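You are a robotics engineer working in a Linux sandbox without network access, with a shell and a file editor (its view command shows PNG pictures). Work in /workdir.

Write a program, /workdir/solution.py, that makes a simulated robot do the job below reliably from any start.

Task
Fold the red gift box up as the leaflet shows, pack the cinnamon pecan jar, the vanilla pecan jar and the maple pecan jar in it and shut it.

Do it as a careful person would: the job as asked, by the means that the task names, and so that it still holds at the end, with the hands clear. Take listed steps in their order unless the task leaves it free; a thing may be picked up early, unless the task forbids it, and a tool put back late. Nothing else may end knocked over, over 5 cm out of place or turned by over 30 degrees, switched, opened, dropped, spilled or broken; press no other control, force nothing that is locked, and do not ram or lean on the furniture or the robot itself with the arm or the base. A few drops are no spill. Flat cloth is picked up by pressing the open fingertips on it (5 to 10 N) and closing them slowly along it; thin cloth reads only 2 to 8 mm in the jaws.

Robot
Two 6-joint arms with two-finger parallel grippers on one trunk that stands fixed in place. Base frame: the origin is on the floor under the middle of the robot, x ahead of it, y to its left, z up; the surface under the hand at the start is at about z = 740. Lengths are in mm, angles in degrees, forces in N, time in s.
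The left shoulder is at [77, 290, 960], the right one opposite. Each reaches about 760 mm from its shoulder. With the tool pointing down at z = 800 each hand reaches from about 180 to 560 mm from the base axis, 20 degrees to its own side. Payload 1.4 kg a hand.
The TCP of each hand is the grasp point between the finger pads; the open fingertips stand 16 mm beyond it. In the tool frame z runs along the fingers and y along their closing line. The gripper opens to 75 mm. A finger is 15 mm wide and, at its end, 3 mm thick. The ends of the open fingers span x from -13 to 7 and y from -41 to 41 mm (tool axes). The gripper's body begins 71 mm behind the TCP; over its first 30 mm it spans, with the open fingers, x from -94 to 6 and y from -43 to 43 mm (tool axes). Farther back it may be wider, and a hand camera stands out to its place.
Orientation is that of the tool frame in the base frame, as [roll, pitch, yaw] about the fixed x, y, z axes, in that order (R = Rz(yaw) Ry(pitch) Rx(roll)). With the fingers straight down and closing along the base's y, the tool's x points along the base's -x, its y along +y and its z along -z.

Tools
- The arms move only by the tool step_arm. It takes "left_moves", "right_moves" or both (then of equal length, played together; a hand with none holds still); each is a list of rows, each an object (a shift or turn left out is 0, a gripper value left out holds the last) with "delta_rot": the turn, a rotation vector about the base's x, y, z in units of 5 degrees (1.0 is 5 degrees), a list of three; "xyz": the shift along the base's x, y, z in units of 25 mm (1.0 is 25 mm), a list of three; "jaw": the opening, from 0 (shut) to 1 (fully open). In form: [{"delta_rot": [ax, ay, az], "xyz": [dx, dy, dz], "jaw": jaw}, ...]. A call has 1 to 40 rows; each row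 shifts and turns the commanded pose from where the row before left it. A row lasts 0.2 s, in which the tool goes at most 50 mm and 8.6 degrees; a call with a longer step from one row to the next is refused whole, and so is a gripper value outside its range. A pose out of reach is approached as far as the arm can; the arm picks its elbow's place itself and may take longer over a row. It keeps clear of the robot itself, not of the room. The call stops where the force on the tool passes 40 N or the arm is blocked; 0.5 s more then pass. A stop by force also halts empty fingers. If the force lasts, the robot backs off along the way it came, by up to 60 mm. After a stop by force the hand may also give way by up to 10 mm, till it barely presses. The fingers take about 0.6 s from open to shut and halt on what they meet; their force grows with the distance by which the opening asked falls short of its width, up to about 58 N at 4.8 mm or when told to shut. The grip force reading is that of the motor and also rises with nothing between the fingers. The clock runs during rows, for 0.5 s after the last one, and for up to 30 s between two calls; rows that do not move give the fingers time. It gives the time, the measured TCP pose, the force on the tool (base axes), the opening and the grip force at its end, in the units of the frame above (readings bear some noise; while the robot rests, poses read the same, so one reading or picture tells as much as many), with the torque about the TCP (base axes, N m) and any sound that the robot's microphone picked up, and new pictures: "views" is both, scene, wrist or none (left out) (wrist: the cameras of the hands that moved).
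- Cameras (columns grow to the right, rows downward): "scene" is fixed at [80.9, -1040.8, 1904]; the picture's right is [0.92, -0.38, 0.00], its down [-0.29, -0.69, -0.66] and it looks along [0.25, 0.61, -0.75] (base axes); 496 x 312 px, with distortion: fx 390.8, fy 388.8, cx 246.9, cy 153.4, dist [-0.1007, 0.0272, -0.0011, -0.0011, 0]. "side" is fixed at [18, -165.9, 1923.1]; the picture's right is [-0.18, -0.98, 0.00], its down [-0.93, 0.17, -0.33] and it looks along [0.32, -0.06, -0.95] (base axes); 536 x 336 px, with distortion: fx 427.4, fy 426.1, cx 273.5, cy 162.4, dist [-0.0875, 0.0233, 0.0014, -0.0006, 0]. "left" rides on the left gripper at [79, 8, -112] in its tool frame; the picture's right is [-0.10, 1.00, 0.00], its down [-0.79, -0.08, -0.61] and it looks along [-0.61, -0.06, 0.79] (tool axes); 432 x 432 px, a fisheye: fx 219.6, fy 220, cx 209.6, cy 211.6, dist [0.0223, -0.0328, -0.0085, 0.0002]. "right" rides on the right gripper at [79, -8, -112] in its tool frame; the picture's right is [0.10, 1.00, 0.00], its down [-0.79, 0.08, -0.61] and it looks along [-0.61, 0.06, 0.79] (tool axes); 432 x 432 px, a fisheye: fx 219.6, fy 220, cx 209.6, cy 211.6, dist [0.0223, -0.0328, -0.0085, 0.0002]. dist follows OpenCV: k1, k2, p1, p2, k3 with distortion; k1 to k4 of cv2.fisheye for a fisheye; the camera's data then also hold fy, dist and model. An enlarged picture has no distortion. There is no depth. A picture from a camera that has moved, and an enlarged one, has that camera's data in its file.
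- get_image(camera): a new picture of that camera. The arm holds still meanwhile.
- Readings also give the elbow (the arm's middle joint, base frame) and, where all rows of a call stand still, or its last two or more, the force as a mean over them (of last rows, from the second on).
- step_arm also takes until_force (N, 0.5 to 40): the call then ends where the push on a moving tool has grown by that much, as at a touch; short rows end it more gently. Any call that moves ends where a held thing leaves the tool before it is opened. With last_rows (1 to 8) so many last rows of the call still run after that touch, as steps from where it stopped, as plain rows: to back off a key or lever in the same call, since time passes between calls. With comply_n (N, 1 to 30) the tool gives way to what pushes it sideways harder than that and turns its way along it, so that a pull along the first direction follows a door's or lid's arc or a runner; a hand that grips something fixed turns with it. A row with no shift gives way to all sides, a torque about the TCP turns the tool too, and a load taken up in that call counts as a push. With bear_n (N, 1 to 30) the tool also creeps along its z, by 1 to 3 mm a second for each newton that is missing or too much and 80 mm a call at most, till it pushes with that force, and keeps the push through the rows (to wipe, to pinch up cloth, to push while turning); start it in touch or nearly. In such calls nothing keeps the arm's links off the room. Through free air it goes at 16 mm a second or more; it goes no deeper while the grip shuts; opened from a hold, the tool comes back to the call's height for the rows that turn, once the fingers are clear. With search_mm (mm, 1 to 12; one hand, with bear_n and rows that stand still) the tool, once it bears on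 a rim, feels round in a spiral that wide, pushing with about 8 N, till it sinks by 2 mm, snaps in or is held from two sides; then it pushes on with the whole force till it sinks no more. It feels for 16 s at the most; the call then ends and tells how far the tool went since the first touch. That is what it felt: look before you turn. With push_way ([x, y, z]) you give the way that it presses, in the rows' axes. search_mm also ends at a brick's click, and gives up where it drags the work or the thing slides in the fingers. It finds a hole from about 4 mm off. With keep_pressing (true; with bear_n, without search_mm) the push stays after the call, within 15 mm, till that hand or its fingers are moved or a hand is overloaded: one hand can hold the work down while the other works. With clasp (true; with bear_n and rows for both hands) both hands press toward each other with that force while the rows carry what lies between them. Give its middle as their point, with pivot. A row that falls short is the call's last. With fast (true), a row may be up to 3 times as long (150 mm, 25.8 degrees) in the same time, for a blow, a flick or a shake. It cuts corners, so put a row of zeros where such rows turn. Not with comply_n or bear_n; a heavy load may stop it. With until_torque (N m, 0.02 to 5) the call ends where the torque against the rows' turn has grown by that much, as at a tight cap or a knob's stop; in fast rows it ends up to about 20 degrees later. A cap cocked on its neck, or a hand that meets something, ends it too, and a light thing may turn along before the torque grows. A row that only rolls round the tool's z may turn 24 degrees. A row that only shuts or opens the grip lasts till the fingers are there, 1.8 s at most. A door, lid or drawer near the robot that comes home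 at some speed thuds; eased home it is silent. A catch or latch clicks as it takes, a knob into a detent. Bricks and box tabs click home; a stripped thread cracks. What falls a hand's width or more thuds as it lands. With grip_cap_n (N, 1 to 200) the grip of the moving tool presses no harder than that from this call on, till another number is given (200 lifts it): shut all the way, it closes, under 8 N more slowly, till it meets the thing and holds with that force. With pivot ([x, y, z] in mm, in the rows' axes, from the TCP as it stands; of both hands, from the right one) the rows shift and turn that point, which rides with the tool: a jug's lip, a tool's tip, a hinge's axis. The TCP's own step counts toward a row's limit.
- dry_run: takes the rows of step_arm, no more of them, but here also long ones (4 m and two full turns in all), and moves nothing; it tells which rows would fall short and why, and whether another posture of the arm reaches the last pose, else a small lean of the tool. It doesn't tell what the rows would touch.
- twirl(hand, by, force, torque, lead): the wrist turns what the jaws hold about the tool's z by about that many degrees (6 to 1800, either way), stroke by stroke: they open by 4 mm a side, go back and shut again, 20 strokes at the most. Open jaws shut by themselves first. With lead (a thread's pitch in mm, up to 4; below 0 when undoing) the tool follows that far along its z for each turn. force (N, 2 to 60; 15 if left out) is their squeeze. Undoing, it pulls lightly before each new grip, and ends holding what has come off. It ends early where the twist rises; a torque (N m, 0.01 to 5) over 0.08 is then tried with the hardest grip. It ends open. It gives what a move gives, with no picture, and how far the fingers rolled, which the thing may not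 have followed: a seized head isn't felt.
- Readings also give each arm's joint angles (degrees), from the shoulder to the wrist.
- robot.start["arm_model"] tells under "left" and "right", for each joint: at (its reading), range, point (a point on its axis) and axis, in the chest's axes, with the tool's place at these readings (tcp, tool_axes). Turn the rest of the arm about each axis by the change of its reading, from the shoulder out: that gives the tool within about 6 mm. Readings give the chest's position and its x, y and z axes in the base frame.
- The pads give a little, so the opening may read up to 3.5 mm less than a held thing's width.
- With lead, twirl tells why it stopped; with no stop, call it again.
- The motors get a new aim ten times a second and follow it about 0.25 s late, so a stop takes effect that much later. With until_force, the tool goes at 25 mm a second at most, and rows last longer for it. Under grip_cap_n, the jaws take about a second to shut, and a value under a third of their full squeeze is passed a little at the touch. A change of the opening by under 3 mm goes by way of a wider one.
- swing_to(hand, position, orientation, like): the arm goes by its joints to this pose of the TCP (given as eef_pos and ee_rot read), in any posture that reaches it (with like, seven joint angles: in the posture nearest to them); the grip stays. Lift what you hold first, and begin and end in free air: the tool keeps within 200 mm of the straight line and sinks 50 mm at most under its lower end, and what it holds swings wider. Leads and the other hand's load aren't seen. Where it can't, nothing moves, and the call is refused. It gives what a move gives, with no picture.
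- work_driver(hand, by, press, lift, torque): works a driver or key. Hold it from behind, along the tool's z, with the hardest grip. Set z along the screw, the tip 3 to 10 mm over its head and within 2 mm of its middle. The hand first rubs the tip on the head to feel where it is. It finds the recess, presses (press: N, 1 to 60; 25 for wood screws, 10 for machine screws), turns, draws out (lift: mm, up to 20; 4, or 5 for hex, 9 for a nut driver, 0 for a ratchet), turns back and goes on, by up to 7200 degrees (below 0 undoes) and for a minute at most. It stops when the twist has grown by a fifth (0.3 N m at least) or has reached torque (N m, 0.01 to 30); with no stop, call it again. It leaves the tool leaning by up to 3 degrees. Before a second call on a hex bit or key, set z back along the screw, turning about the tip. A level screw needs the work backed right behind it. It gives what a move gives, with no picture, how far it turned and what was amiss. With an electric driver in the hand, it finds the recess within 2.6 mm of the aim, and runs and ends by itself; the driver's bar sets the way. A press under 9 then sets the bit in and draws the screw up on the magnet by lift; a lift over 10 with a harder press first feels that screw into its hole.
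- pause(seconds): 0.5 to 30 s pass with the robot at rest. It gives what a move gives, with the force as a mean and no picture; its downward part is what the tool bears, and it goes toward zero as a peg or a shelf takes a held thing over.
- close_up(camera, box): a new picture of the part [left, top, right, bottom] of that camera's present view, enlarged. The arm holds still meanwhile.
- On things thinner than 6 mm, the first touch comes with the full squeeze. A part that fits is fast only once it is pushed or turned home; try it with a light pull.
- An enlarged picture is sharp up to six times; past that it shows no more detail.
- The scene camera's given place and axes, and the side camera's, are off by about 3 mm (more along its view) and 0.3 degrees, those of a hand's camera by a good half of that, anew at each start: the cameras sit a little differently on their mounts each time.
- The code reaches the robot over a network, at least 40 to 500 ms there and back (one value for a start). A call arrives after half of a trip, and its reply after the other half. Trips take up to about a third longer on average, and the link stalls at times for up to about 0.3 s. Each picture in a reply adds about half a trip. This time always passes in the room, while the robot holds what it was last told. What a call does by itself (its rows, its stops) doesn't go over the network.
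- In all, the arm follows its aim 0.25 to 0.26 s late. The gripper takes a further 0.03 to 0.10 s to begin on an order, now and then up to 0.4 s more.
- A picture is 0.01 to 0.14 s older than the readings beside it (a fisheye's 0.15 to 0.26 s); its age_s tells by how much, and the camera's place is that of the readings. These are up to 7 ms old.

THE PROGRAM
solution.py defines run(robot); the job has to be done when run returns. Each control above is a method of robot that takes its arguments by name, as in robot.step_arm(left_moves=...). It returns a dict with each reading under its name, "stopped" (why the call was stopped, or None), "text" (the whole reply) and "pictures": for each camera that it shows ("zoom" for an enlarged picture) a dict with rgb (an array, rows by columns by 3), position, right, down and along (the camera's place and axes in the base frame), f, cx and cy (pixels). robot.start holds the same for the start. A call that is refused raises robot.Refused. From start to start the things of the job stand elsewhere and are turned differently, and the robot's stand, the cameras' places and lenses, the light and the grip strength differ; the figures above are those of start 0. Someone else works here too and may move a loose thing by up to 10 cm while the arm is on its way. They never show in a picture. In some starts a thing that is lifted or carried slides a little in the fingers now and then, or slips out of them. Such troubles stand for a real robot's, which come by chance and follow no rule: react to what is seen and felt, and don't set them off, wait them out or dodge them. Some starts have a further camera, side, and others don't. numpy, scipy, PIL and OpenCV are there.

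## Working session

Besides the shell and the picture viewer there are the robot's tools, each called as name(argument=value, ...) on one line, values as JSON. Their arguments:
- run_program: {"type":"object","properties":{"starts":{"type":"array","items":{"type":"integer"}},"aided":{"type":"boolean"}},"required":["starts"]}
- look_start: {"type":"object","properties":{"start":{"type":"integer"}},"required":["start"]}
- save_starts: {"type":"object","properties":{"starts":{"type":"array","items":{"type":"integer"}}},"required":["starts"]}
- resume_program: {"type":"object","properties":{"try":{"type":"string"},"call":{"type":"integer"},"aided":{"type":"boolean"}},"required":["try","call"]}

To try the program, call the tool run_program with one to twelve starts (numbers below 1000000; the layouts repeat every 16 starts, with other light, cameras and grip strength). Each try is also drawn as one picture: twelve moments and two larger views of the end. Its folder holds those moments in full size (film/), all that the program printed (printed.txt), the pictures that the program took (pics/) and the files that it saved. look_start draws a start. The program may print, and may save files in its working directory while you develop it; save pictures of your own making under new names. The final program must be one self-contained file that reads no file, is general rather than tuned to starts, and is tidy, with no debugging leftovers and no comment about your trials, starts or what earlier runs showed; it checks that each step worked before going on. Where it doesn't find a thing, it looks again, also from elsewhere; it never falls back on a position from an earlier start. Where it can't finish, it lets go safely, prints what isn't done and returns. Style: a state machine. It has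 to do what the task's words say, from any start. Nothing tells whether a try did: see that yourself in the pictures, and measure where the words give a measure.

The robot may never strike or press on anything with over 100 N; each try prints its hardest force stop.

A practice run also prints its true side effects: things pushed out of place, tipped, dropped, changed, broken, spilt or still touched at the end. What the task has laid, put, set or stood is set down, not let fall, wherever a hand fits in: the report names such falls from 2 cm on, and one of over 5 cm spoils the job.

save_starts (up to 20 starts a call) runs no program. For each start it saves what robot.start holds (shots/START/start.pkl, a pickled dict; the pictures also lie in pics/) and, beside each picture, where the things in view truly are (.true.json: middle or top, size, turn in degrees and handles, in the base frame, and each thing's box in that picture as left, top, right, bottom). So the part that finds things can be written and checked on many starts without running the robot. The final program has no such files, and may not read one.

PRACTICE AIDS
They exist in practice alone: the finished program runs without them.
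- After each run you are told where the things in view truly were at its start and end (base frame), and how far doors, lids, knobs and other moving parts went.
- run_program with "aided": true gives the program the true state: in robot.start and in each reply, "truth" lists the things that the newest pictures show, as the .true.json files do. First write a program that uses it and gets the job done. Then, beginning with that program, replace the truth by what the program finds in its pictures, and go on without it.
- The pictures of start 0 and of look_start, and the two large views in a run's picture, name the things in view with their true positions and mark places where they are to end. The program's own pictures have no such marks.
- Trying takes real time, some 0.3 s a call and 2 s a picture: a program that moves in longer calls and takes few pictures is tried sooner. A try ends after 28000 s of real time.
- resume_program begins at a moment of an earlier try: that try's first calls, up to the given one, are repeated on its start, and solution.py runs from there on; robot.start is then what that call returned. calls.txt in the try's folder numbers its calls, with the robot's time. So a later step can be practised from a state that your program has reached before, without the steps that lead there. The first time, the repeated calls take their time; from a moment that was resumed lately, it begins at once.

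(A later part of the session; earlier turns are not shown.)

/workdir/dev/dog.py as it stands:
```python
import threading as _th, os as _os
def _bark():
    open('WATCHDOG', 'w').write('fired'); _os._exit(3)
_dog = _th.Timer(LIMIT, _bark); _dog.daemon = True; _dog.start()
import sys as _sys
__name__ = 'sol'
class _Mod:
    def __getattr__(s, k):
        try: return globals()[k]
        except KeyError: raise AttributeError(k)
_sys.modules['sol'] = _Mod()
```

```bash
# ---------------------------------------------------------------- the lid

def crease_wings(rig, place):
    """Clamps both wings of the standing lid, bends them in and takes the box to the place by them."""
    box = rig.box
    leaning = 98 - box['back']

    def grip(hand, wing, lid, jaw=0, withdrawn=0, at=place):
        name = 'wing' + hand.tag
        lean = frames({'back': box['back'], 'lid': max(lid, leaning * (1 - wing / 90)), name: wing})[name][0]
        tilt = np.interp(wing, (60, 95), (36, 30))
        axes = at.axes @ lean @ ry(90) @ rx(-tilt * hand.side) @ rz(-90 * hand.side) @ DOWN
        point = panel_point(name, (196, 133 * hand.side, 0), back=box['back'], lid=lid, **{name: wing})
        return Goal(at.world(point) - (16 + withdrawn) * axes[:, 2], axes, jaw, ZERO)

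    start = {hand: box['wing' + hand.tag] for hand in rig.hands}
    rig.approach({hand: grip(hand, start[hand], box['lid'], 40, 30, box) for hand in rig.hands}, 150)
    rig.go({hand: [grip(hand, start[hand], lid, jaw, 0, box)
                   for lid, jaw in ((box['lid'], 40), (box['lid'], 20), (box['lid'], 12), (leaning, 12), (leaning, 0))]
            for hand in rig.hands}, grip_cap_n=200)
    check_grip(rig.hands, 'wings')
    rig.go({hand: [grip(hand, wing, np.interp(wing, (0, 50), (leaning, 7)))
                   for wing in [*np.linspace(start[hand], 100, 13), 80, 60]]
            + [grip(hand, 56, 4, 30)] * 3 + [grip(hand, 56, 4, 30, 35)] for hand in rig.hands})
    rig.box = box.moved(place.pose)


def squeeze_wings(rig):
    """Pushes the open fingers over the wings' creases and squeezes the wings flat against the lid."""
    box = rig.box

    def fork(hand, y, jaw, gap, force=0):
        point = panel_point('lid', (188, y, -HALF_CARD - gap), back=box['back'], lid=box['lid'])
        return goal(box, hand, point, 57, 0, -90, jaw, (0, max(jaw, 12) / 2, 16), vec(0, -force, 0))

    def play(*steps, **options):
        rig.go({hand: [fork(hand, *step) for step in steps] for hand in rig.hands}, **options)

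    play((165, 36, 9), (145, 36, 9))
    rig.aim(rig.hands)
    play((115, 36, 9), (92, 42, 7, 4), (70, 40, 0, 4), step=10)
    play((65, 30, 0, 2), (62, 20, 0, 1), *[(62, 8, 0)] * 3)
    tell(rig, 'squeezed')  #dev
    play((64, 25, 0), (75, 40, 2), (100, 44, 5), (160, 44, 5))


def crease_flap(rig, top=110):
    """Bends the tuck flap over with the left hand while the right one holds the box."""
    hand, holder = rig.left, rig.right
    take_walls(rig, [holder])
    box = rig.box
    back, lid, rest = box['back'], box['lid'], rest_angle(top)
    first = max(104 - back - lid, box['flap'])

    def grip(lid, flap, jaw=0, withdrawn=0, aside=0, load=0):
        lean = frames({'back': back, 'lid': lid, 'flap': max(flap, first)})['flap'][0]
        axes = box.axes @ lean @ ry(90) @ rx(-np.interp(flap, (20, 70), (30, 18))) @ rz(-90) @ DOWN
        point = panel_point('flap', (270, 40 + aside, 0), back=back, lid=lid, flap=flap)
        cos, sin = cos_sin(back + lid)
        return Goal(box.world(point) - (16 + withdrawn) * axes[:, 2], axes, jaw, load * box.axes @ vec(sin, 0, -cos))

    rig.go({hand: [grip(lid, box['flap'], 44, 35, 100), grip(lid, box['flap'], 44, 35)]})
    rig.aim([hand])
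    rig.go({hand: [grip(lid, box['flap'], 44), grip(lid, box['flap'], 20), grip(lid, first, 10), grip(lid, first)]},
           grip_cap_n=200)
    check_grip([hand], 'tuck flap')
    laid_back = 170 - back - top
    rig.go({hand: [grip(np.interp(flap, (first, 60, top), (lid, 0, laid_back)), flap, load=flap / 60)
                   for flap in np.linspace(first, top, 12)]})
    tell(rig, 'flap top', hand)  #dev
    returning = zip(np.linspace(laid_back, 14, 6), np.interp(range(6), (0, 4), (top, rest + 3)))
    rig.go({hand: [grip(*angles) for angles in returning] + [grip(8, rest, 30)] * 3
            + [grip(8, rest, 30, 35), grip(8, rest - 30, 30, 45, 130)]})
    leave_walls(rig, [holder])


def step_aside(rig, hand):
    rig.go({hand: [goal(Place(BOX_X, 0, 0), hand, (-60, 330, 200), 15, 0, -70)]})


def lid_spot(box, lid):
    return panel_point('lid', (188, 0, -HALF_CARD), back=box['back'], lid=lid)


def press_lid(rig, hand, start):
    """Presses the lid home with the rear one of the open fingers."""
    box = rig.box

    def press(lid, force):
        return goal(box, hand, lid_spot(box, lid), 10, 5, -90, 75, (0, 37.5, 16), -force * UP)

    rig.go({hand: [press(start, 2)] * 2})
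    tell(rig, 'flap free', hand)  #dev
    rig.go({hand: [press(lid, 4) for lid in arc(start, 180 - box['back'], step=5)]})
    tell(rig, 'pressed', hand)  #dev
    rig.shift([hand], 160 * UP, push=ZERO)


def tuck(rig, hand, bend):
    """Pushes the open fingers over the flap's crease till it has that bend, and lowers it into the box."""
    box = rig.box
    back, lid, flap = box['back'], box['lid'], box['flap']

    def fork(lid, flap, gap=0):
        proud = HALF_CARD + gap + 3 * (lid + flap < 90)
        front = panel_point('flap', (275, 0, -proud), back=back, lid=lid, flap=flap)
        span = lid_spot(box, lid) - front
        jaw = min(np.linalg.norm(span), 54)
        lean = max(np.degrees(np.arctan2(span[2], span[0])), np.interp(flap, (0, 70), (18, 4)))
        cos, sin = cos_sin(180 - back - lid - flap)
        load = crease_moment(175, flap) / 50 * np.interp(flap, (80, 100), (1, 0))
        return goal(box, hand, front, np.interp(lid + flap, (80, 170), (28, 12)), lean, -90, jaw, (0, -jaw / 2, 16),
                    -load * vec(sin, 0, cos))

    ready = fork(lid, flap, 15)._replace(push=ZERO)
    rig.go({hand: [ready._replace(position=ready.position + offset)
                   for offset in (box.axes @ vec(-30, 190 * hand.side, 10), 12 * UP, ZERO)]})
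    rig.aim([hand])
    rig.go({hand: [fork(*angles) for angles in np.linspace((lid, flap), (lid + 6, 95), 7)[1:]]})
    rig.go({hand: [fork(lid + 6, angle) for angle in (98, bend, bend)]})
    rig.settle([hand])
    tell(rig, 'forked', hand)  #dev
    entered = 160 - back
    rig.go({hand: [fork(angle, bend) for angle in arc(lid + 6, entered - 15, step=12)]})
    tell(rig, 'lowered', hand)  #dev
    rig.go({hand: [fork(angle, bend) for angle in arc(entered - 15, entered, step=5)]})
    press_lid(rig, hand, entered)


E
cat > src/i_job.py <<'E'
# ---------------------------------------------------------------- the state machine

class Job:
    """Each state checks what the last look showed, does one thing, looks, and names the next state."""
    # state: (what is not done if it fails, how often it may run, the creases that it moves)
    STATES = {
        'find_blank': ('finding the box', 3, ()),
        'map_table': ('finding the jars', 3, ()),
        'clear_jars': ('putting the jars out of the way', 9, ()),
        'place_blank': ('bringing the blank to the work place', 9, ()),
        'front_wall': ('raising the front wall', 12, ('front', *both(front_ear=0))),
        'front_ears': ('folding the front ears in', 4, ('front', *both(front_ear=0))),
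        'back_ears': ('folding the back ears in', 18, (*both(back_ear=0),)),
        'side_walls': ('raising the side walls', 10, (*both(outer=0, inner=0),)),
        'lock_sides': ('locking the side walls', 7, ('back', *both(outer=0, inner=0))),
        'pack_jars': ('packing the jars', 12, ()),
        'fold_wings': ('folding the lid wings in', 8, ('lid', *both(wing=0))),
        'shut_lid': ('shutting the lid', 9, ('lid', 'flap')),
    }

    def __init__(self, robot):
        self.rig = Rig(robot)
        self.table = self.work = None
        self.jars, self.packed = {}, {}
        self.locked = []
        self.tucks = 0
        self.visits = Counter()

    def find_blank(self):
        """Finds the blank, and learns the hands' errors by looking at it from several postures."""
        rig = self.rig
        rig.go({hand: [goal(Place(0, 0, 0), hand, (340, 110 + 40 * self.visits['find_blank'], 190), jaw=75)]
                for hand in rig.hands})
        fixed, views = rig.fixed_views(), [rig.view(hand) for hand in rig.hands]
        box = search_box(fixed + views, Box(0, 0, 0))
        fit = fit_outline([align_view(view, box) for view in views] + fixed, box, spreads(box, 20),
                          [(15, 5)] * 2 + [(3, 0.3)] * len(fixed), (16, 12, 8, 5, 3, 3))
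        if min(fit.hits[:2]) < 80:
            raise Trouble('the blank is not to be seen')
        for hand, *sighting in zip(rig.hands, views, fit.views, fit.covariances):
            hand.learn(*sighting)
        seen(rig, rig.hands, views, box, fit, [1, 1], 20, ())  #dev
        rig.box = fit.box
        middle = Place(0, rig.box.world((60, 0, 0))[1] / 2, 0)
        for point, *attitude in (((330, 100, 80), 30, 0, -50), ((400, 130, 80), 10, 30, 20),
                                 ((280, 150, 80), -15, -15, -20), ((330, 140, 80), 0, 0, -80)):
            rig.go({hand: [goal(middle, hand, point, *attitude)] for hand in rig.hands})
            views = [rig.view(hand) for hand in rig.hands]
            if rig.measure(rig.hands, views, rig.box, 0, view_spread=(10, 3)) is None:
                raise Trouble('the blank is not where it was')
        return 'map_table'

    def survey(self):
        """Views of the whole table from above; the stands change from one survey to the next."""
        rig, views = self.rig, []
        self.visits['survey'] += 1
        shift = (0, 35, -35)[self.visits['survey'] % 3 - 1]
        for point, *attitude in (((370, 230 + shift, 215), 0, 18, 0), ((330, 400 + shift, 200), 0, 0, -20),
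                                 ((430, 340 - shift, 200), 10, 15, -50)):
            rig.go({hand: [goal(Place(0, 0, 0), hand, point, *attitude, jaw=75)] for hand in rig.hands})
            views += [rig.view(hand) for hand in rig.hands]
        self.jars = {jar: spot for jar, spot in find_jars(views).items() if jar not in self.packed}
        surveyed(self, views)  #dev
        return views

    def map_table(self):
        views = self.rig.watch() + self.survey()
        if len(self.jars) < len(JARS):
            return 'map_table'
        self.table = TableMap(views + self.rig.fixed_views(), self.rig.box, self.jars)
        self.work = choose_work_place(self.table)
        mapped(self)  #dev
        return 'clear_jars'

    def jar_setting(self, jar):
        """The hand on a jar's side, the jar's spot and those of the other jars on the table."""
        spot = self.jars[jar]
        others = [other for name, other in self.jars.items() if name != jar]
        return self.rig.left if spot[1] > 0 else self.rig.right, spot, others

    def put_aside(self, jar, poses):
        hand, spot, others = self.jar_setting(jar)
        take, put = plan_parking(hand, spot, self.table, others, poses)
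        note('park', jar, take.place.pose, put.place.pose, take.lean)  #dev
        del self.jars[jar]
        park_jar(self.rig, jar, take, put, self.table, others)
        self.jars[jar] = put.place.pose[:2]
        step_aside(self.rig, hand)

    def clear_jars(self):
        if len(self.jars) < len(JARS):
            self.survey()
            return 'clear_jars'
        poses = plan_slide(self.table, self.rig.box, self.work)
        for jar in JARS:
            hand, spot, others = self.jar_setting(jar)
            if in_the_way([spot], poses)[0] or not plan_grasp(hand, spot, PACK_LEAN, self.table, others):
                self.put_aside(jar, poses)
                return 'clear_jars'
        self.rig.watch()
        return 'place_blank'

    def place_blank(self):
        rig = self.rig
        if (np.abs(rig.box.pose - self.work.pose) < (12, 12, 4)).all():
            return 'front_wall'
        slide_blank(rig, plan_slide(self.table, rig.box, self.work))
        rig.watch()
        return 'place_blank'

    def make_room(self, hand):
        """Takes the other hand out of this one's way."""
        other = self.rig.other(hand)
        self.rig.travel({other: goal(self.rig.box, other, (0, 240, 110), 10)}, 110)

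    def front_wall(self):
        rig, hinge = self.rig, front_hinge(self.rig)
        if hinge.angle > 72:
            return 'front_ears'
        if hinge.angle < 38:
            self.make_room(hinge.hand)
            if hinge.angle < 12:
                pry(rig, [hinge], 40)
            else:
                clamp(rig, [hinge], 40)
                bend_up(rig, hinge, 108)
                rig.watch({'front': 52})
            return 'front_wall'
        rig.approach({rig.left: goal(rig.box, rig.left, (38, 62, 13), 20, 10)}, 90)
        rig.land([rig.left], 10, 27)
        push_over(rig, [Hinge(rig, rig.right, 'front', (-56.5, 40), (-1, 0), 65.2, 200, 20)], 165)
        rig.watch({'front': 82, **both(front_ear=-34)})
        return 'front_wall'

    def front_ears(self):
        if self.rig.box.least('front_ear') > 72:
            return 'back_ears'
        twist_front_ears(self.rig, Place(EAR_X, self.work.y, 0))
        self.rig.watch(both(front_ear=85))
        return 'front_ears'

    def back_ears(self):
        rig = self.rig
        if rig.box.least('back_ear') > 80:
            return 'side_walls'
        for hand in rig.hands:
            hinge = ear_hinge(rig, hand, 20)
            if hinge.angle < 40:
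                self.make_room(hand)
                if hinge.angle < 12:
                    pry(rig, [ear_hinge(rig, hand, 10)], 90)
                else:
                    clamp(rig, [hinge], 40)
                    bend_up(rig, hinge, 118)
                    rig.watch({hinge.name: 60})
                return 'back_ears'
        push_over(rig, [ear_hinge(rig, hand, 20) for hand in rig.hands], 172)
        rig.watch(both(back_ear=95))
        return 'back_ears'

    def side_walls(self):
        rig = self.rig
        hinges = [side_hinge(rig, hand) for hand in rig.hands if rig.box['outer' + hand.tag] < 20]
        if not hinges:
            return 'lock_sides'
        flat = [hinge for hinge in hinges if hinge.angle < 12]
        if flat:
            pry(rig, flat, 90)
        else:
            clamp(rig, hinges, 40)
            bend_sides(rig, hinges)
            rig.watch(both(outer=38, inner=22))
        return 'side_walls'

    def lock_sides(self):
        rig = self.rig
        if len(self.locked) == 2:
            return 'pack_jars'
        if self.locked:
            hand = rig.right
            take_walls(rig, [rig.left])
        else:
            hand = rig.left
            raise_back_wall(rig, Place(BOX_X, 0, 0))
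            rig.glance([hand], {})
        clicked = roll_side(rig, hand)
        leave_walls(rig, rig.hands)
        if clicked:
            folds = {'outer': 90, 'top': 80, 'inner': 99, 'front_ear': 89.5, 'back_ear': 89.5}
            rig.box = rig.box.folded({'front': 87, **{name + hand.tag: angle for name, angle in folds.items()}})
        loose = ['outerL', 'outerR'] + ['inner' + tag for tag in 'LR' if not rig.box['top' + tag]]
        rig.watch({'back': 83, **{name: rig.box[name] for name in loose}})
        if rig.box['outer' + hand.tag] > 80:
            self.locked.append(hand)
        return 'lock_sides'

    def centre_box(self):
        """Takes the standing box back to the middle if it has left it, and tells whether it had."""
        rig, middle = self.rig, Place(BOX_X, 0, 0)
        if (np.abs(rig.box.pose - middle.pose) < (18, 30, 7)).all():
            return False
        take_walls(rig, rig.hands)
        carry(rig, rig.hands, middle)
        leave_walls(rig, rig.hands)
        rig.watch()
        return True

    def jars_inside(self, views):
        """The jars that stand in the box, each with its place across it."""
        box = self.rig.box
        lids = [lid for view in views
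                for lid in find_lids(view, box.pose[:2] - 130, box.pose[:2] + 130, JAR_HEIGHT + 3, 1.5)]
        places = {lid.jar: box.local((*lid.spot, TABLE)) for lid in sorted(lids, key=lambda lid: lid.score)}
        note('inside', places)  #dev
        return {jar: place[1] for jar, place in places.items() if abs(place[0]) < 38 and abs(place[1]) < 78}

    def pack_jars(self):
        rig = self.rig
        waiting = [jar for jar in JARS if jar not in self.packed]
        if not waiting:
            return 'fold_wings'
        jar = waiting[0]
        if jar not in self.jars:
            self.survey()
        elif not self.centre_box():
            hand, spot, others = self.jar_setting(jar)
            grasp = plan_grasp(hand, spot, PACK_LEAN, self.table, others)
            step_aside(rig, rig.other(hand))
            if grasp:
                free = [slot for slot in SLOTS if all(abs(slot - taken) > 28 for taken in self.packed.values())]
                del self.jars[jar]
                pack_jar(rig, jar, grasp, min(free, key=lambda slot: hand.side * slot))
            else:
                self.put_aside(jar, [rig.box.pose])
        self.packed.update(self.jars_inside(rig.watch()))
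        return 'pack_jars'

    def fold_wings(self):
        rig = self.rig
        if rig.box.least('wing') > 85:
            return 'shut_lid'
        if self.centre_box():
            return 'fold_wings'
        if rig.box.least('wing') < 38:
            crease_wings(rig, Place(BOX_X, 0, 0))
            rig.watch({'lid': 2, **both(wing=47)})
        else:
            squeeze_wings(rig)
            rig.watch({'lid': 2, **both(wing=93)})
        return 'fold_wings'

    def shut_lid(self):
        rig, box = self.rig, self.rig.box
        slope = 180 - box['back'] - box['lid']
        if slope < 6 and box['flap'] > 70:
            return 'done'
        if slope < 22 and box['flap'] > 70:
            step_aside(rig, rig.right)
            press_lid(rig, rig.left, box['lid'] - 25)
            rig.watch({'lid': 96, 'flap': 82})
        elif self.centre_box():
            pass
        elif box['flap'] < 42:
            crease_flap(rig)
            rig.watch({'lid': 2, 'flap': 55})
        else:
            step_aside(rig, rig.right)
            self.tucks += 1
            tuck(rig, rig.left, 97 + 4 * self.tucks)
            rig.watch({'lid': 96, 'flap': 82})
        return 'shut_lid'

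    def let_go(self):
        """Sets down a jar that a hand still holds, opens the fingers and draws the hands back."""
        rig = self.rig
        for hand in rig.hands:
            try:
                if hand.goal.jaw == 0 and hand.opening > 36:
                    rig.shift([hand], (TABLE + GRASP_HEIGHT - hand.goal.position[2]) * UP, step=8, until_force=12)
            except Trouble:
                pass
            try:
                rig.shift([hand], jaw=min(hand.opening + 16, 75), push=ZERO, grip_cap_n=200)
                rig.shift([hand], 15 * UP - 35 * hand.goal.axes[:, 2], step=15)
            except Trouble:
                pass

    def recover(self, state):
        """After a trouble: lets go and looks at the box afresh."""
        self.let_go()
        if self.rig.box and state != 'find_blank':
            self.rig.watch({name: self.rig.box[name] for name in self.STATES[state][2]})

    def run(self, state='find_blank'):
        """Runs the states; gives the one that could not be finished, or 'done'."""
        troubled = False
        while state != 'done' and self.visits[state] < self.STATES[state][1]:
            enter(self, state, troubled)  #dev
            self.visits[state] += 1
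            try:
                if troubled:
                    self.recover(state)
                state, troubled = getattr(self, state)(), False
            except (Trouble, self.rig.robot.Refused) as trouble:
                print(f'{self.STATES[state][0]}: {trouble}')
                troubled = True
        if troubled:
            self.let_go()
        return state


def run(robot):
    state = Job(robot).run()
    if state != 'done':
        steps = [step for step, _, _ in Job.STATES.values()]
        print('Not done:', ', '.join(steps[list(Job.STATES).index(state):]))
E
cat > dev/hooks.py <<'E'

# ---- dev hooks
import pickle, time, os, traceback, builtins
np.set_printoptions(precision=1, suppress=True, linewidth=200)
LOG = open('log.txt', 'w'); G = type('G', (), {})
def note(*a): LOG.write('  ' + ' '.join(str(np.round(x, 1)) if isinstance(x, (list, np.ndarray)) else str(x) for x in a) + '\n'); LOG.flush()
def print(*a): note('!!', *a)
NAMES = {'front wall': 'front', 'back wall': 'back', 'lid': 'lid', 'tuck flap': 'flap'}
for _a, _b in (('left', 'L'), ('right', 'R')):
    NAMES.update({_a + ' ' + k: v + _b for k, v in {'outer wall': 'outer', 'wall top': 'top', 'inner wall': 'inner', 'front ear': 'front_ear', 'back ear': 'back_ear', 'lid wing': 'wing'}.items()})
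def ints(v): return ','.join('%d' % round(x) for x in v)
def short(k): return k.replace('front_ear', 'fe').replace('back_ear', 'be')
class Spy:
    def __init__(s, robot): s._r = robot; s.start = robot.start; s.Refused = robot.Refused; s.n = 0; s.T = {}; s.t = 0; s.note(robot.start)
    def note(s, r):
        s.t = r.get('time') or s.t
        for t in r.get('truth') or []: s.T[t['name']] = t
        for line in (r.get('text') or '').split('\n'):
            if 'heard' in line or line and not line.startswith(('taken', 'time', 'left_', 'right_', 'chest', 'left joints', 'right joints', 'truth', 'stops so far')) and 'picture' not in line[:40] and 'times; it has' not in line: note(' >', s.n, line[:200])
    def __getattr__(s, k):
        def f(**kw):
            if k == 'step_arm': s.T = {}
            r = getattr(s._r, k)(**kw); s.n += 1; s.note(r); return r
        return f
    def angles(s): return {NAMES[k[13:]]: t['now'] for k, t in s.T.items() if k[13:] in NAMES}
    def pose(s):
        t = s.T.get('red gift box'); return t and vec(t['centre'][0], t['centre'][1], wrap(t['yaw'] + 90), t['tilt'])
def slim(v): return dict(rgb=cv2.imencode('.png', v.rgb.astype('u1'))[1], position=v.position, right=v.axes[:, 0], down=v.axes[:, 1], along=v.axes[:, 2], f=v.focal[0], fy=v.focal[1], cx=v.centre[0], cy=v.centre[1], model='fisheye' if v.fisheye else 'x', dist=v.distortion)
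def shot(tag, v, box=None):
    im = v.rgb.astype('u1')[..., ::-1].copy()
    if box is not None:
        for u in v.project(outline_of(box)): cv2.circle(im, (int(round(u[0])), int(round(u[1]))), 0, (255, 255, 0))
    cv2.imwrite('%04d_%s.jpg' % (G.spy.n, tag.replace(' ', '-')), im)
def seen(rig, hands, views, prior, fit, good, slide, loose):
    sp = G.spy; A = sp.angles(); p = sp.pose(); b = fit.box
    for t in 'LR':
        if 'inner' + t in A: A['inner' + t] += A.pop('top' + t, b['top' + t]) - b['top' + t]
    an = ' '.join('%s=%d%s' % (short(k), round(b[k]), '/%d' % round(A[k]) if k in A else '') for k in CREASES if k in loose or k in A and abs(A[k] - b[k]) > 5)
    hs = ' '.join('%s%d/%.2f%s' % (h.tag, n, overlap([v], b), '(%s)' % ints(h.learnt[:3]) if g else 'BAD') for h, n, v, g in zip(hands, fit.hits, fit.views, good))
    note(sp.n, 'look' if slide else 'aim', ints(b.pose) if slide else '', '' if p is None else 'err %s%s' % (ints(wrap(b.pose - p[:3])), ' tilt %d' % p[3] if p[3] > 1.5 else ''), hs, an)
    pickle.dump(([slim(v) for v in views], prior.pose, prior.angles, slide, list(loose), p, A), open('%04d_fit.pkl' % sp.n, 'wb'))
    for h, v in zip(hands, fit.views): shot(('look' if slide else 'aim') + h.tag, v, b)
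def tell(hands, tag, camera=None):
    rig = G.job.rig; box = rig.box; o = ''
    for h in rig.hands if hands is rig else hands:
        p, R = h.pose(); p = p + R @ TIP
        o += ' | %s %s e %s F %s o%.1f' % (h.tag, ints(box.local(p)), ints((p - h.goal.position - h.goal.axes @ TIP) @ box.axes), ints(h.force @ box.axes), h.opening)
    if camera: shot(tag, rig.view(camera)); o += ' ' + ' '.join('%s=%d' % (k, v) for k, v in G.spy.angles().items() if k in ('lid', 'flap', 'back'))
    note(G.spy.n, tag + o)
def true_jar(jar):
    t = G.spy.T.get(jar + ' pecan jar'); return ints(t['centre']) if t else '?'
def seen_jar(rig, jar, view, spot, lids):
    note(G.spy.n, jar, 'at', ints(spot), 'true', true_jar(jar), 'seen', ' '.join('%s %s %.2f' % (l.jar, ints(l.spot), l.score) for l in lids)); shot('jar', view); pickle.dump((slim(view), spot), open('%04d_jar.pkl' % G.spy.n, 'wb'))
def surveyed(job, views):
    note(G.spy.n, 'jars', ' '.join('%s %s (%s)' % (j, ints(s), true_jar(j)) for j, s in job.jars.items())); pickle.dump([slim(v) for v in views], open('%04d_survey.pkl' % G.spy.n, 'wb'))
def mapped(job):
    t = job.table; im = np.dstack([t.inland > 0, (t.inland > 0) & (t.free > 0), (t.inland > 0) & (t.free > 0)]).astype('u1') * 200
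    for b, c in ((job.rig.box, (0, 0, 255)), (Box(*job.work.pose), (0, 128, 0))): im[tuple(t.cells(outline_of(b)[:, :2]).T)] = c
    for s in job.jars.values(): cv2.circle(im, tuple(int(v) for v in t.cells(s)[::-1]), 6, (0, 128, 255))
    cv2.imwrite('map.png', im[::-1, ::-1]); note('work', job.work.pose, 'front', t.front)
class Stop(BaseException): pass
def enter(job, state, troubled):
    LOG.write('# %d %s t=%d real=%d\n' % (G.spy.n, state, G.spy.t, time.time() - G.t0)); LOG.flush()
    job.rig.robot = None; pickle.dump((job, state, troubled, G.spy.n), open('s%d.pkl' % G.spy.n, 'wb')); job.rig.robot = G.spy
    if troubled:
        G.troubles += 1
        for h in job.rig.hands: shot('trouble' + h.tag, job.rig.view(h))
        shot('trouble', View(G.spy.get_image(camera='scene')['pictures']['scene'])); tell(job.rig, 'trouble')
    if state == UNTIL or G.troubles > TROUBLES: raise Stop
def run(robot):
    sp = G.spy = Spy(robot); G.t0 = time.time(); G.troubles = 0; state = 'find_blank'; troubled = False
    if SAVED:
        job, state, troubled, sp.n = pickle.load(open('/workdir/runs/%s.pkl' % SAVED, 'rb')); job.rig.robot = sp; job.rig.take(sp.pause(seconds=.5)); job.visits.clear()
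    else: job = Job(sp); job.rig.fixed_cameras = ['scene']
    G.job = job
    try:
        if troubled: job.recover(state)
        state = job.run(state)
    except Stop: state = 'stopped'
    except Exception: note(traceback.format_exc()); state = 'crashed'
    LOG.write('# END %s t=%d real=%d cpu=%d\n' % (state, sp.t, time.time() - G.t0, time.process_time())); LOG.flush()
E
cat > build.sh <<'E'
#!/bin/bash
# build.sh final | build.sh SECONDS [UNTIL state] [SAVED run/sNNN] [max troubles]
cd /workdir
if [ "$1" = final ]; then cat src/*.py | grep -v '#dev$' > solution.py
else (sed "s/LIMIT/$1/" dev/dog.py; cat src/*.py; echo "UNTIL, SAVED, TROUBLES = '$2', '$3', ${4:-3}"; cat dev/hooks.py) > solution.py; fi
python3 -m py_compile solution.py; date
E
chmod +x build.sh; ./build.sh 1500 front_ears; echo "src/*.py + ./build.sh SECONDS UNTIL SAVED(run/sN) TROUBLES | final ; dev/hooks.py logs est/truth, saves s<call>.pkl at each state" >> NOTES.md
```

```text
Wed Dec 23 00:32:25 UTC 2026
```

```bash
cd /workdir; ls; wc -l src/*.py; cat build.sh; ls dev; ls runs | tail -5
```

```text
__pycache__
build.sh
dev
mk.sh
pics
runs
shots
show.sh
solution.py
src
start0
tmp
  107 src/a_geometry.py
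  158 src/b_box.py
  205 src/c_vision.py
  108 src/d_table.py
  261 src/e_rig.py
  303 src/f_fold.py
  124 src/g_jars.py
  129 src/h_lid.py
  316 src/i_job.py
 1711 total
#!/bin/bash
# build.sh final | build.sh SECONDS [UNTIL state] [SAVED run/sNNN] [max troubles]
cd /workdir
if [ "$1" = final ]; then cat src/*.py | grep -v '#dev$' > solution.py
else (sed "s/LIMIT/$1/" dev/dog.py; cat src/*.py; echo "UNTIL, SAVED, TROUBLES = '$2', '$3', ${4:-3}"; cat dev/hooks.py) > solution.py; fi
python3 -m py_compile solution.py; date
base.py
cal1.py
cal2.py
dog.py
e1.py
e10.py
e11.py
e2.py
e3.py
e4.py
e5.py
e6.py
e7.py
e8.py
e9.py
exp.py
fake.py
fold.py
hooks.py
model.py
mont.py
move.py
off.py
see.py
stiff.py
t_fp.py
t_see.py
062_start10
062_start14
062_start9
064_start9
065_start9
```

```bash
cd /workdir; cat src/a_geometry.py src/b_box.py
```

```text
"""Folds the red gift box from its flat blank, packs the three pecan jars in it and shuts it.

The hand cameras match a model of the folding blank to the box's outline. That gives the box's
place, the angle of each crease and the true place of each hand. Card springs back, so every
crease is bent well past the angle at which it is to stay. Units: mm, degrees, N.
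"""
import copy
import itertools
import re
from collections import Counter, namedtuple

import cv2
import numpy as np
from scipy.optimize import minimize


# ---------------------------------------------------------------- geometry

def vec(*values):
    return np.array(values, float)


UP = vec(0, 0, 1)
ZERO = vec(0, 0, 0)
DOWN = np.diag([-1.0, 1.0, -1.0])
TABLE = 740.0


def rotation(turn):
    """The matrix of a rotation vector."""
    return cv2.Rodrigues(np.radians(np.asarray(turn, float)))[0]


def turn_of(matrix):
    """The rotation vector of a matrix."""
    axis = vec(matrix[2, 1] - matrix[1, 2], matrix[0, 2] - matrix[2, 0], matrix[1, 0] - matrix[0, 1])
    size = np.linalg.norm(axis) + 1e-12
    return axis / size * np.degrees(np.arctan2(size, np.trace(matrix) - 1))


def rx(angle):
    return rotation((angle, 0, 0))


def ry(angle):
    return rotation((0, angle, 0))


def rz(angle):
    return rotation((0, 0, angle))


def cos_sin(angle):
    return np.cos(np.radians(angle)), np.sin(np.radians(angle))


def unit(v):
    return v / (np.linalg.norm(v, axis=-1, keepdims=True) + 1e-12)


def wrap(angle):
    return (angle + 180) % 360 - 180


def arc(*angles, step=7.5):
    """Angles that lead through the given ones in small steps."""
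    return [a for start, end in zip(angles, angles[1:])
            for a in np.linspace(start, end, int(abs(end - start) / step) + 2)[1:]]


class Arm:
    """The kinematics of one arm."""
    JOINTS = [0, 1, 3, 4, 5, 6]

    def __init__(self, model, chest):
        self.home = np.array(model['at'])[self.JOINTS]
        self.range = np.array(model['range'])[self.JOINTS]
        self.points = np.array(model['point'])[self.JOINTS] + chest
        self.axes = unit(np.array(model['axis'], float)[self.JOINTS])
        self.tcp = np.array(model['tcp']) + chest
        u, _, vt = np.linalg.svd(np.array(model['tool_axes']).T)
        self.tool = u @ vt

    def forward(self, joints):
        """The tool's place and axes, and a point and the direction of each joint's axis."""
        turn, shift, points, axes = np.eye(3), ZERO, [], []
        for point, axis, angle in zip(self.points, self.axes, joints - self.home):
            points.append(turn @ point + shift)
            axes.append(turn @ axis)
            turn = turn @ rotation(axis * angle)
            shift = points[-1] - turn @ point
        return turn @ self.tcp + shift, turn @ self.tool, np.array(points), np.array(axes)

    def inverse(self, position, tool, joints, offsets=0):
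        """Joint angles near the given ones for a pose, and by how much they miss it."""
        for _ in range(60):
            place, now, points, axes = self.forward(joints)
            error = np.r_[position - place, 200 * np.radians(turn_of(tool @ now.T))]
            if np.linalg.norm(error) < 0.05:
                break
            jacobian = np.vstack([np.cross(axes, place - points).T, 200 * axes.T])
            step = np.degrees(np.linalg.solve(jacobian.T @ jacobian + 30 * np.eye(6), jacobian.T @ error))
            step *= min(1, 20 / (np.abs(step).max() + 1e-9))
            joints = np.clip(joints + step, self.range[:, 0] + offsets, self.range[:, 1] + offsets)
        return joints, np.linalg.norm(error)


# ---------------------------------------------------------------- the box

# Blank coordinates: the origin is the middle of the base, x runs toward the lid, y to the left.
Panel = namedtuple('Panel', 'parent hinge outward outline')
HALF_CARD = 1.5


def make_panels():
    def mirrored(half):
        return half + [(x, -y) for x, y in half[::-1]]

    panels = {
        'base': Panel(None, None, None, mirrored([(-56.5, 103.2), (56.5, 103.2)])),
        'front': Panel('base', (-56.5, 0), (-1, 0), mirrored(
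            [(-56.5, 100.7), (-121.7, 100.7), (-121.7, 11), (-116.2, 9.5), (-112.2, 5.5), (-110.7, 0.5)])),
        'back': Panel('base', (56.5, 0), (1, 0), mirrored([(56.5, 100.7), (121.7, 100.7)])),
        'lid': Panel('back', (121.7, 0), (1, 0), mirrored([(121.7, 92.5), (231.6, 92.5)])),
        'flap': Panel('lid', (231.6, 0), (1, 0), mirrored(
            [(231.6, 87.7), (266, 87.7), (275.2, 85.9), (283, 80.7), (288.2, 72.9), (290, 63.7)])),
    }
    ear = [(60, 100), (60, 148), (64, 152), (103.5, 152), (118, 127), (119.5, 100)]
    wing = [(124.5, 92), (125.5, 103), (129, 113), (135, 123), (144, 132), (171, 148), (205, 148), (224.5, 92)]
    outer = [(-56.5, 103.2), (-58, 109), (-58, 168.6), (58, 168.6), (58, 109), (56.5, 103.2)]
    for tag, side in (('L', 1), ('R', -1)):
        for name, parent, crease, outline in (
                ('outer', 'base', 103.2, outer),
                ('top', 'outer' + tag, 168.2, [(-53.7, 168.2), (-53.7, 175.1), (53.7, 175.1), (53.7, 168.2)]),
                ('inner', 'top' + tag, 175.1, [(-53.7, 175.1), (-51, 238.2), (51, 238.2), (53.7, 175.1)]),
                ('front_ear', 'front', 100, [(-x, y) for x, y in ear]),
                ('back_ear', 'back', 100, ear),
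                ('wing', 'lid', 92, wing)):
            panels[name + tag] = Panel(parent, (0, side * crease), (0, side), [(x, side * y) for x, y in outline])
    return panels


PANELS = make_panels()
CREASES = list(PANELS)[1:]


def both(**angles):
    """The same angles for the left and the right crease of each name."""
    return {name + tag: angle for name, angle in angles.items() for tag in 'LR'}


def rest_angle(bent):
    """The angle to which a crease springs back from that bend."""
    return 0.58 * (bent - 13)


def crease_moment(width, angle):
    """The moment in N mm that bends a fresh crease of that width to that angle."""
    return 0.02 * width * min(angle, 5.7 + 0.43 * angle)


def frames(angles):
    """Each panel's turn and shift from blank coordinates to box coordinates (z = 0 on the table)."""
    result = {'base': (np.eye(3), HALF_CARD * UP)}
    for name in CREASES:
        panel = PANELS[name]
        turn, shift = result[panel.parent]
        hinge = vec(*panel.hinge, 0)
        fold = rotation(vec(panel.outward[1], -panel.outward[0], 0) * angles.get(name, 0))
        result[name] = turn @ fold, shift + turn @ (hinge - fold @ hinge)
    return result


def panel_point(name, point, **angles):
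    """A point of a panel in box coordinates, with the creases at those angles."""
    turn, shift = frames(angles)[name]
    return turn @ vec(*point) + shift


class Place:
    """A place and heading on the table."""

    def __init__(self, x, y, yaw):
        self.x, self.y, self.yaw = x, y, yaw
        self.pose = vec(x, y, yaw)
        self.axes = rz(yaw)
        self.origin = vec(x, y, TABLE)

    def world(self, points):
        return np.asarray(points, float) @ self.axes.T + self.origin

    def local(self, points):
        return (np.asarray(points, float) - self.origin) @ self.axes


class Box(Place):
    """Where the box lies and how far each crease is folded."""

    def __init__(self, x, y, yaw, angles=None):
        super().__init__(x, y, yaw)
        self.angles = {**dict.fromkeys(CREASES, 0.0), **(angles or {})}

    def __getitem__(self, crease):
        return self.angles[crease]

    def least(self, name):
        return min(self[name + 'L'], self[name + 'R'])

    def moved(self, pose):
        return Box(*pose, self.angles)

    def folded(self, angles):
        return Box(*self.pose, {**self.angles, **angles})

    def panel_poses(self):
        turns, shifts = zip(*frames(self.angles).values())
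        return self.axes @ np.array(turns), self.world(shifts)


def on_panels(poses, panels, points):
    """Blank points, each of its own panel, in the base frame."""
    return np.einsum('nij,nj->ni', poses[0][panels], points) + poses[1][panels]


def sample_outlines(gap=5.0):
    """Points round every panel, with the panel's number and the outward normal."""
    numbers, points, normals = [], [], []
    for number, panel in enumerate(PANELS.values()):
        corners = np.array(panel.outline, float)
        sense = np.sign(cv2.contourArea(corners.astype('f4'), True))
        for start, end in zip(corners, np.roll(corners, -1, 0)):
            count = int(round(np.linalg.norm(end - start) / gap))
            along = unit(end - start)
            for share in (np.arange(count) + 0.5) / max(count, 1):
                numbers.append(number)
                points.append([*(start + share * (end - start)), 0])
                normals.append([sense * along[1], -sense * along[0], 0])
    return np.array(numbers), np.array(points), np.array(normals)


def draw_panels():
    masks = np.zeros((len(PANELS), 900, 1000), np.uint8)
    for mask, panel in zip(masks, PANELS.values()):
        cv2.fillPoly(mask, [np.round((np.array(panel.outline) + MASK_ORIGIN)[:, ::-1] * 2).astype('i4')], 1)
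    return masks.astype(bool)


EDGE_PANEL, EDGE_POINT, EDGE_NORMAL = sample_outlines()
EDGE_SPLITS = np.flatnonzero(np.diff(EDGE_PANEL)) + 1
MASK_ORIGIN = vec(140, 250)
PANEL_MASKS = draw_panels()


def meets_card(box, eye, rays):
    """Which of the rays from the eye meet a panel."""
    met = np.zeros(len(rays), bool)
    for mask, turn, shift in zip(PANEL_MASKS, *box.panel_poses()):
        start, ways = (eye - shift) @ turn, rays @ turn
        reach = (np.sign(start[2]) * HALF_CARD - start[2]) / (ways[:, 2] + 1e-12)
        spots = (start[:2] + reach[:, None] * ways[:, :2] + MASK_ORIGIN) * 2
        rows, columns = np.clip(np.round(spots), 0, np.array(mask.shape) - 1).astype(int).T
        met |= (reach > 0) & mask[rows, columns]
    return met
```

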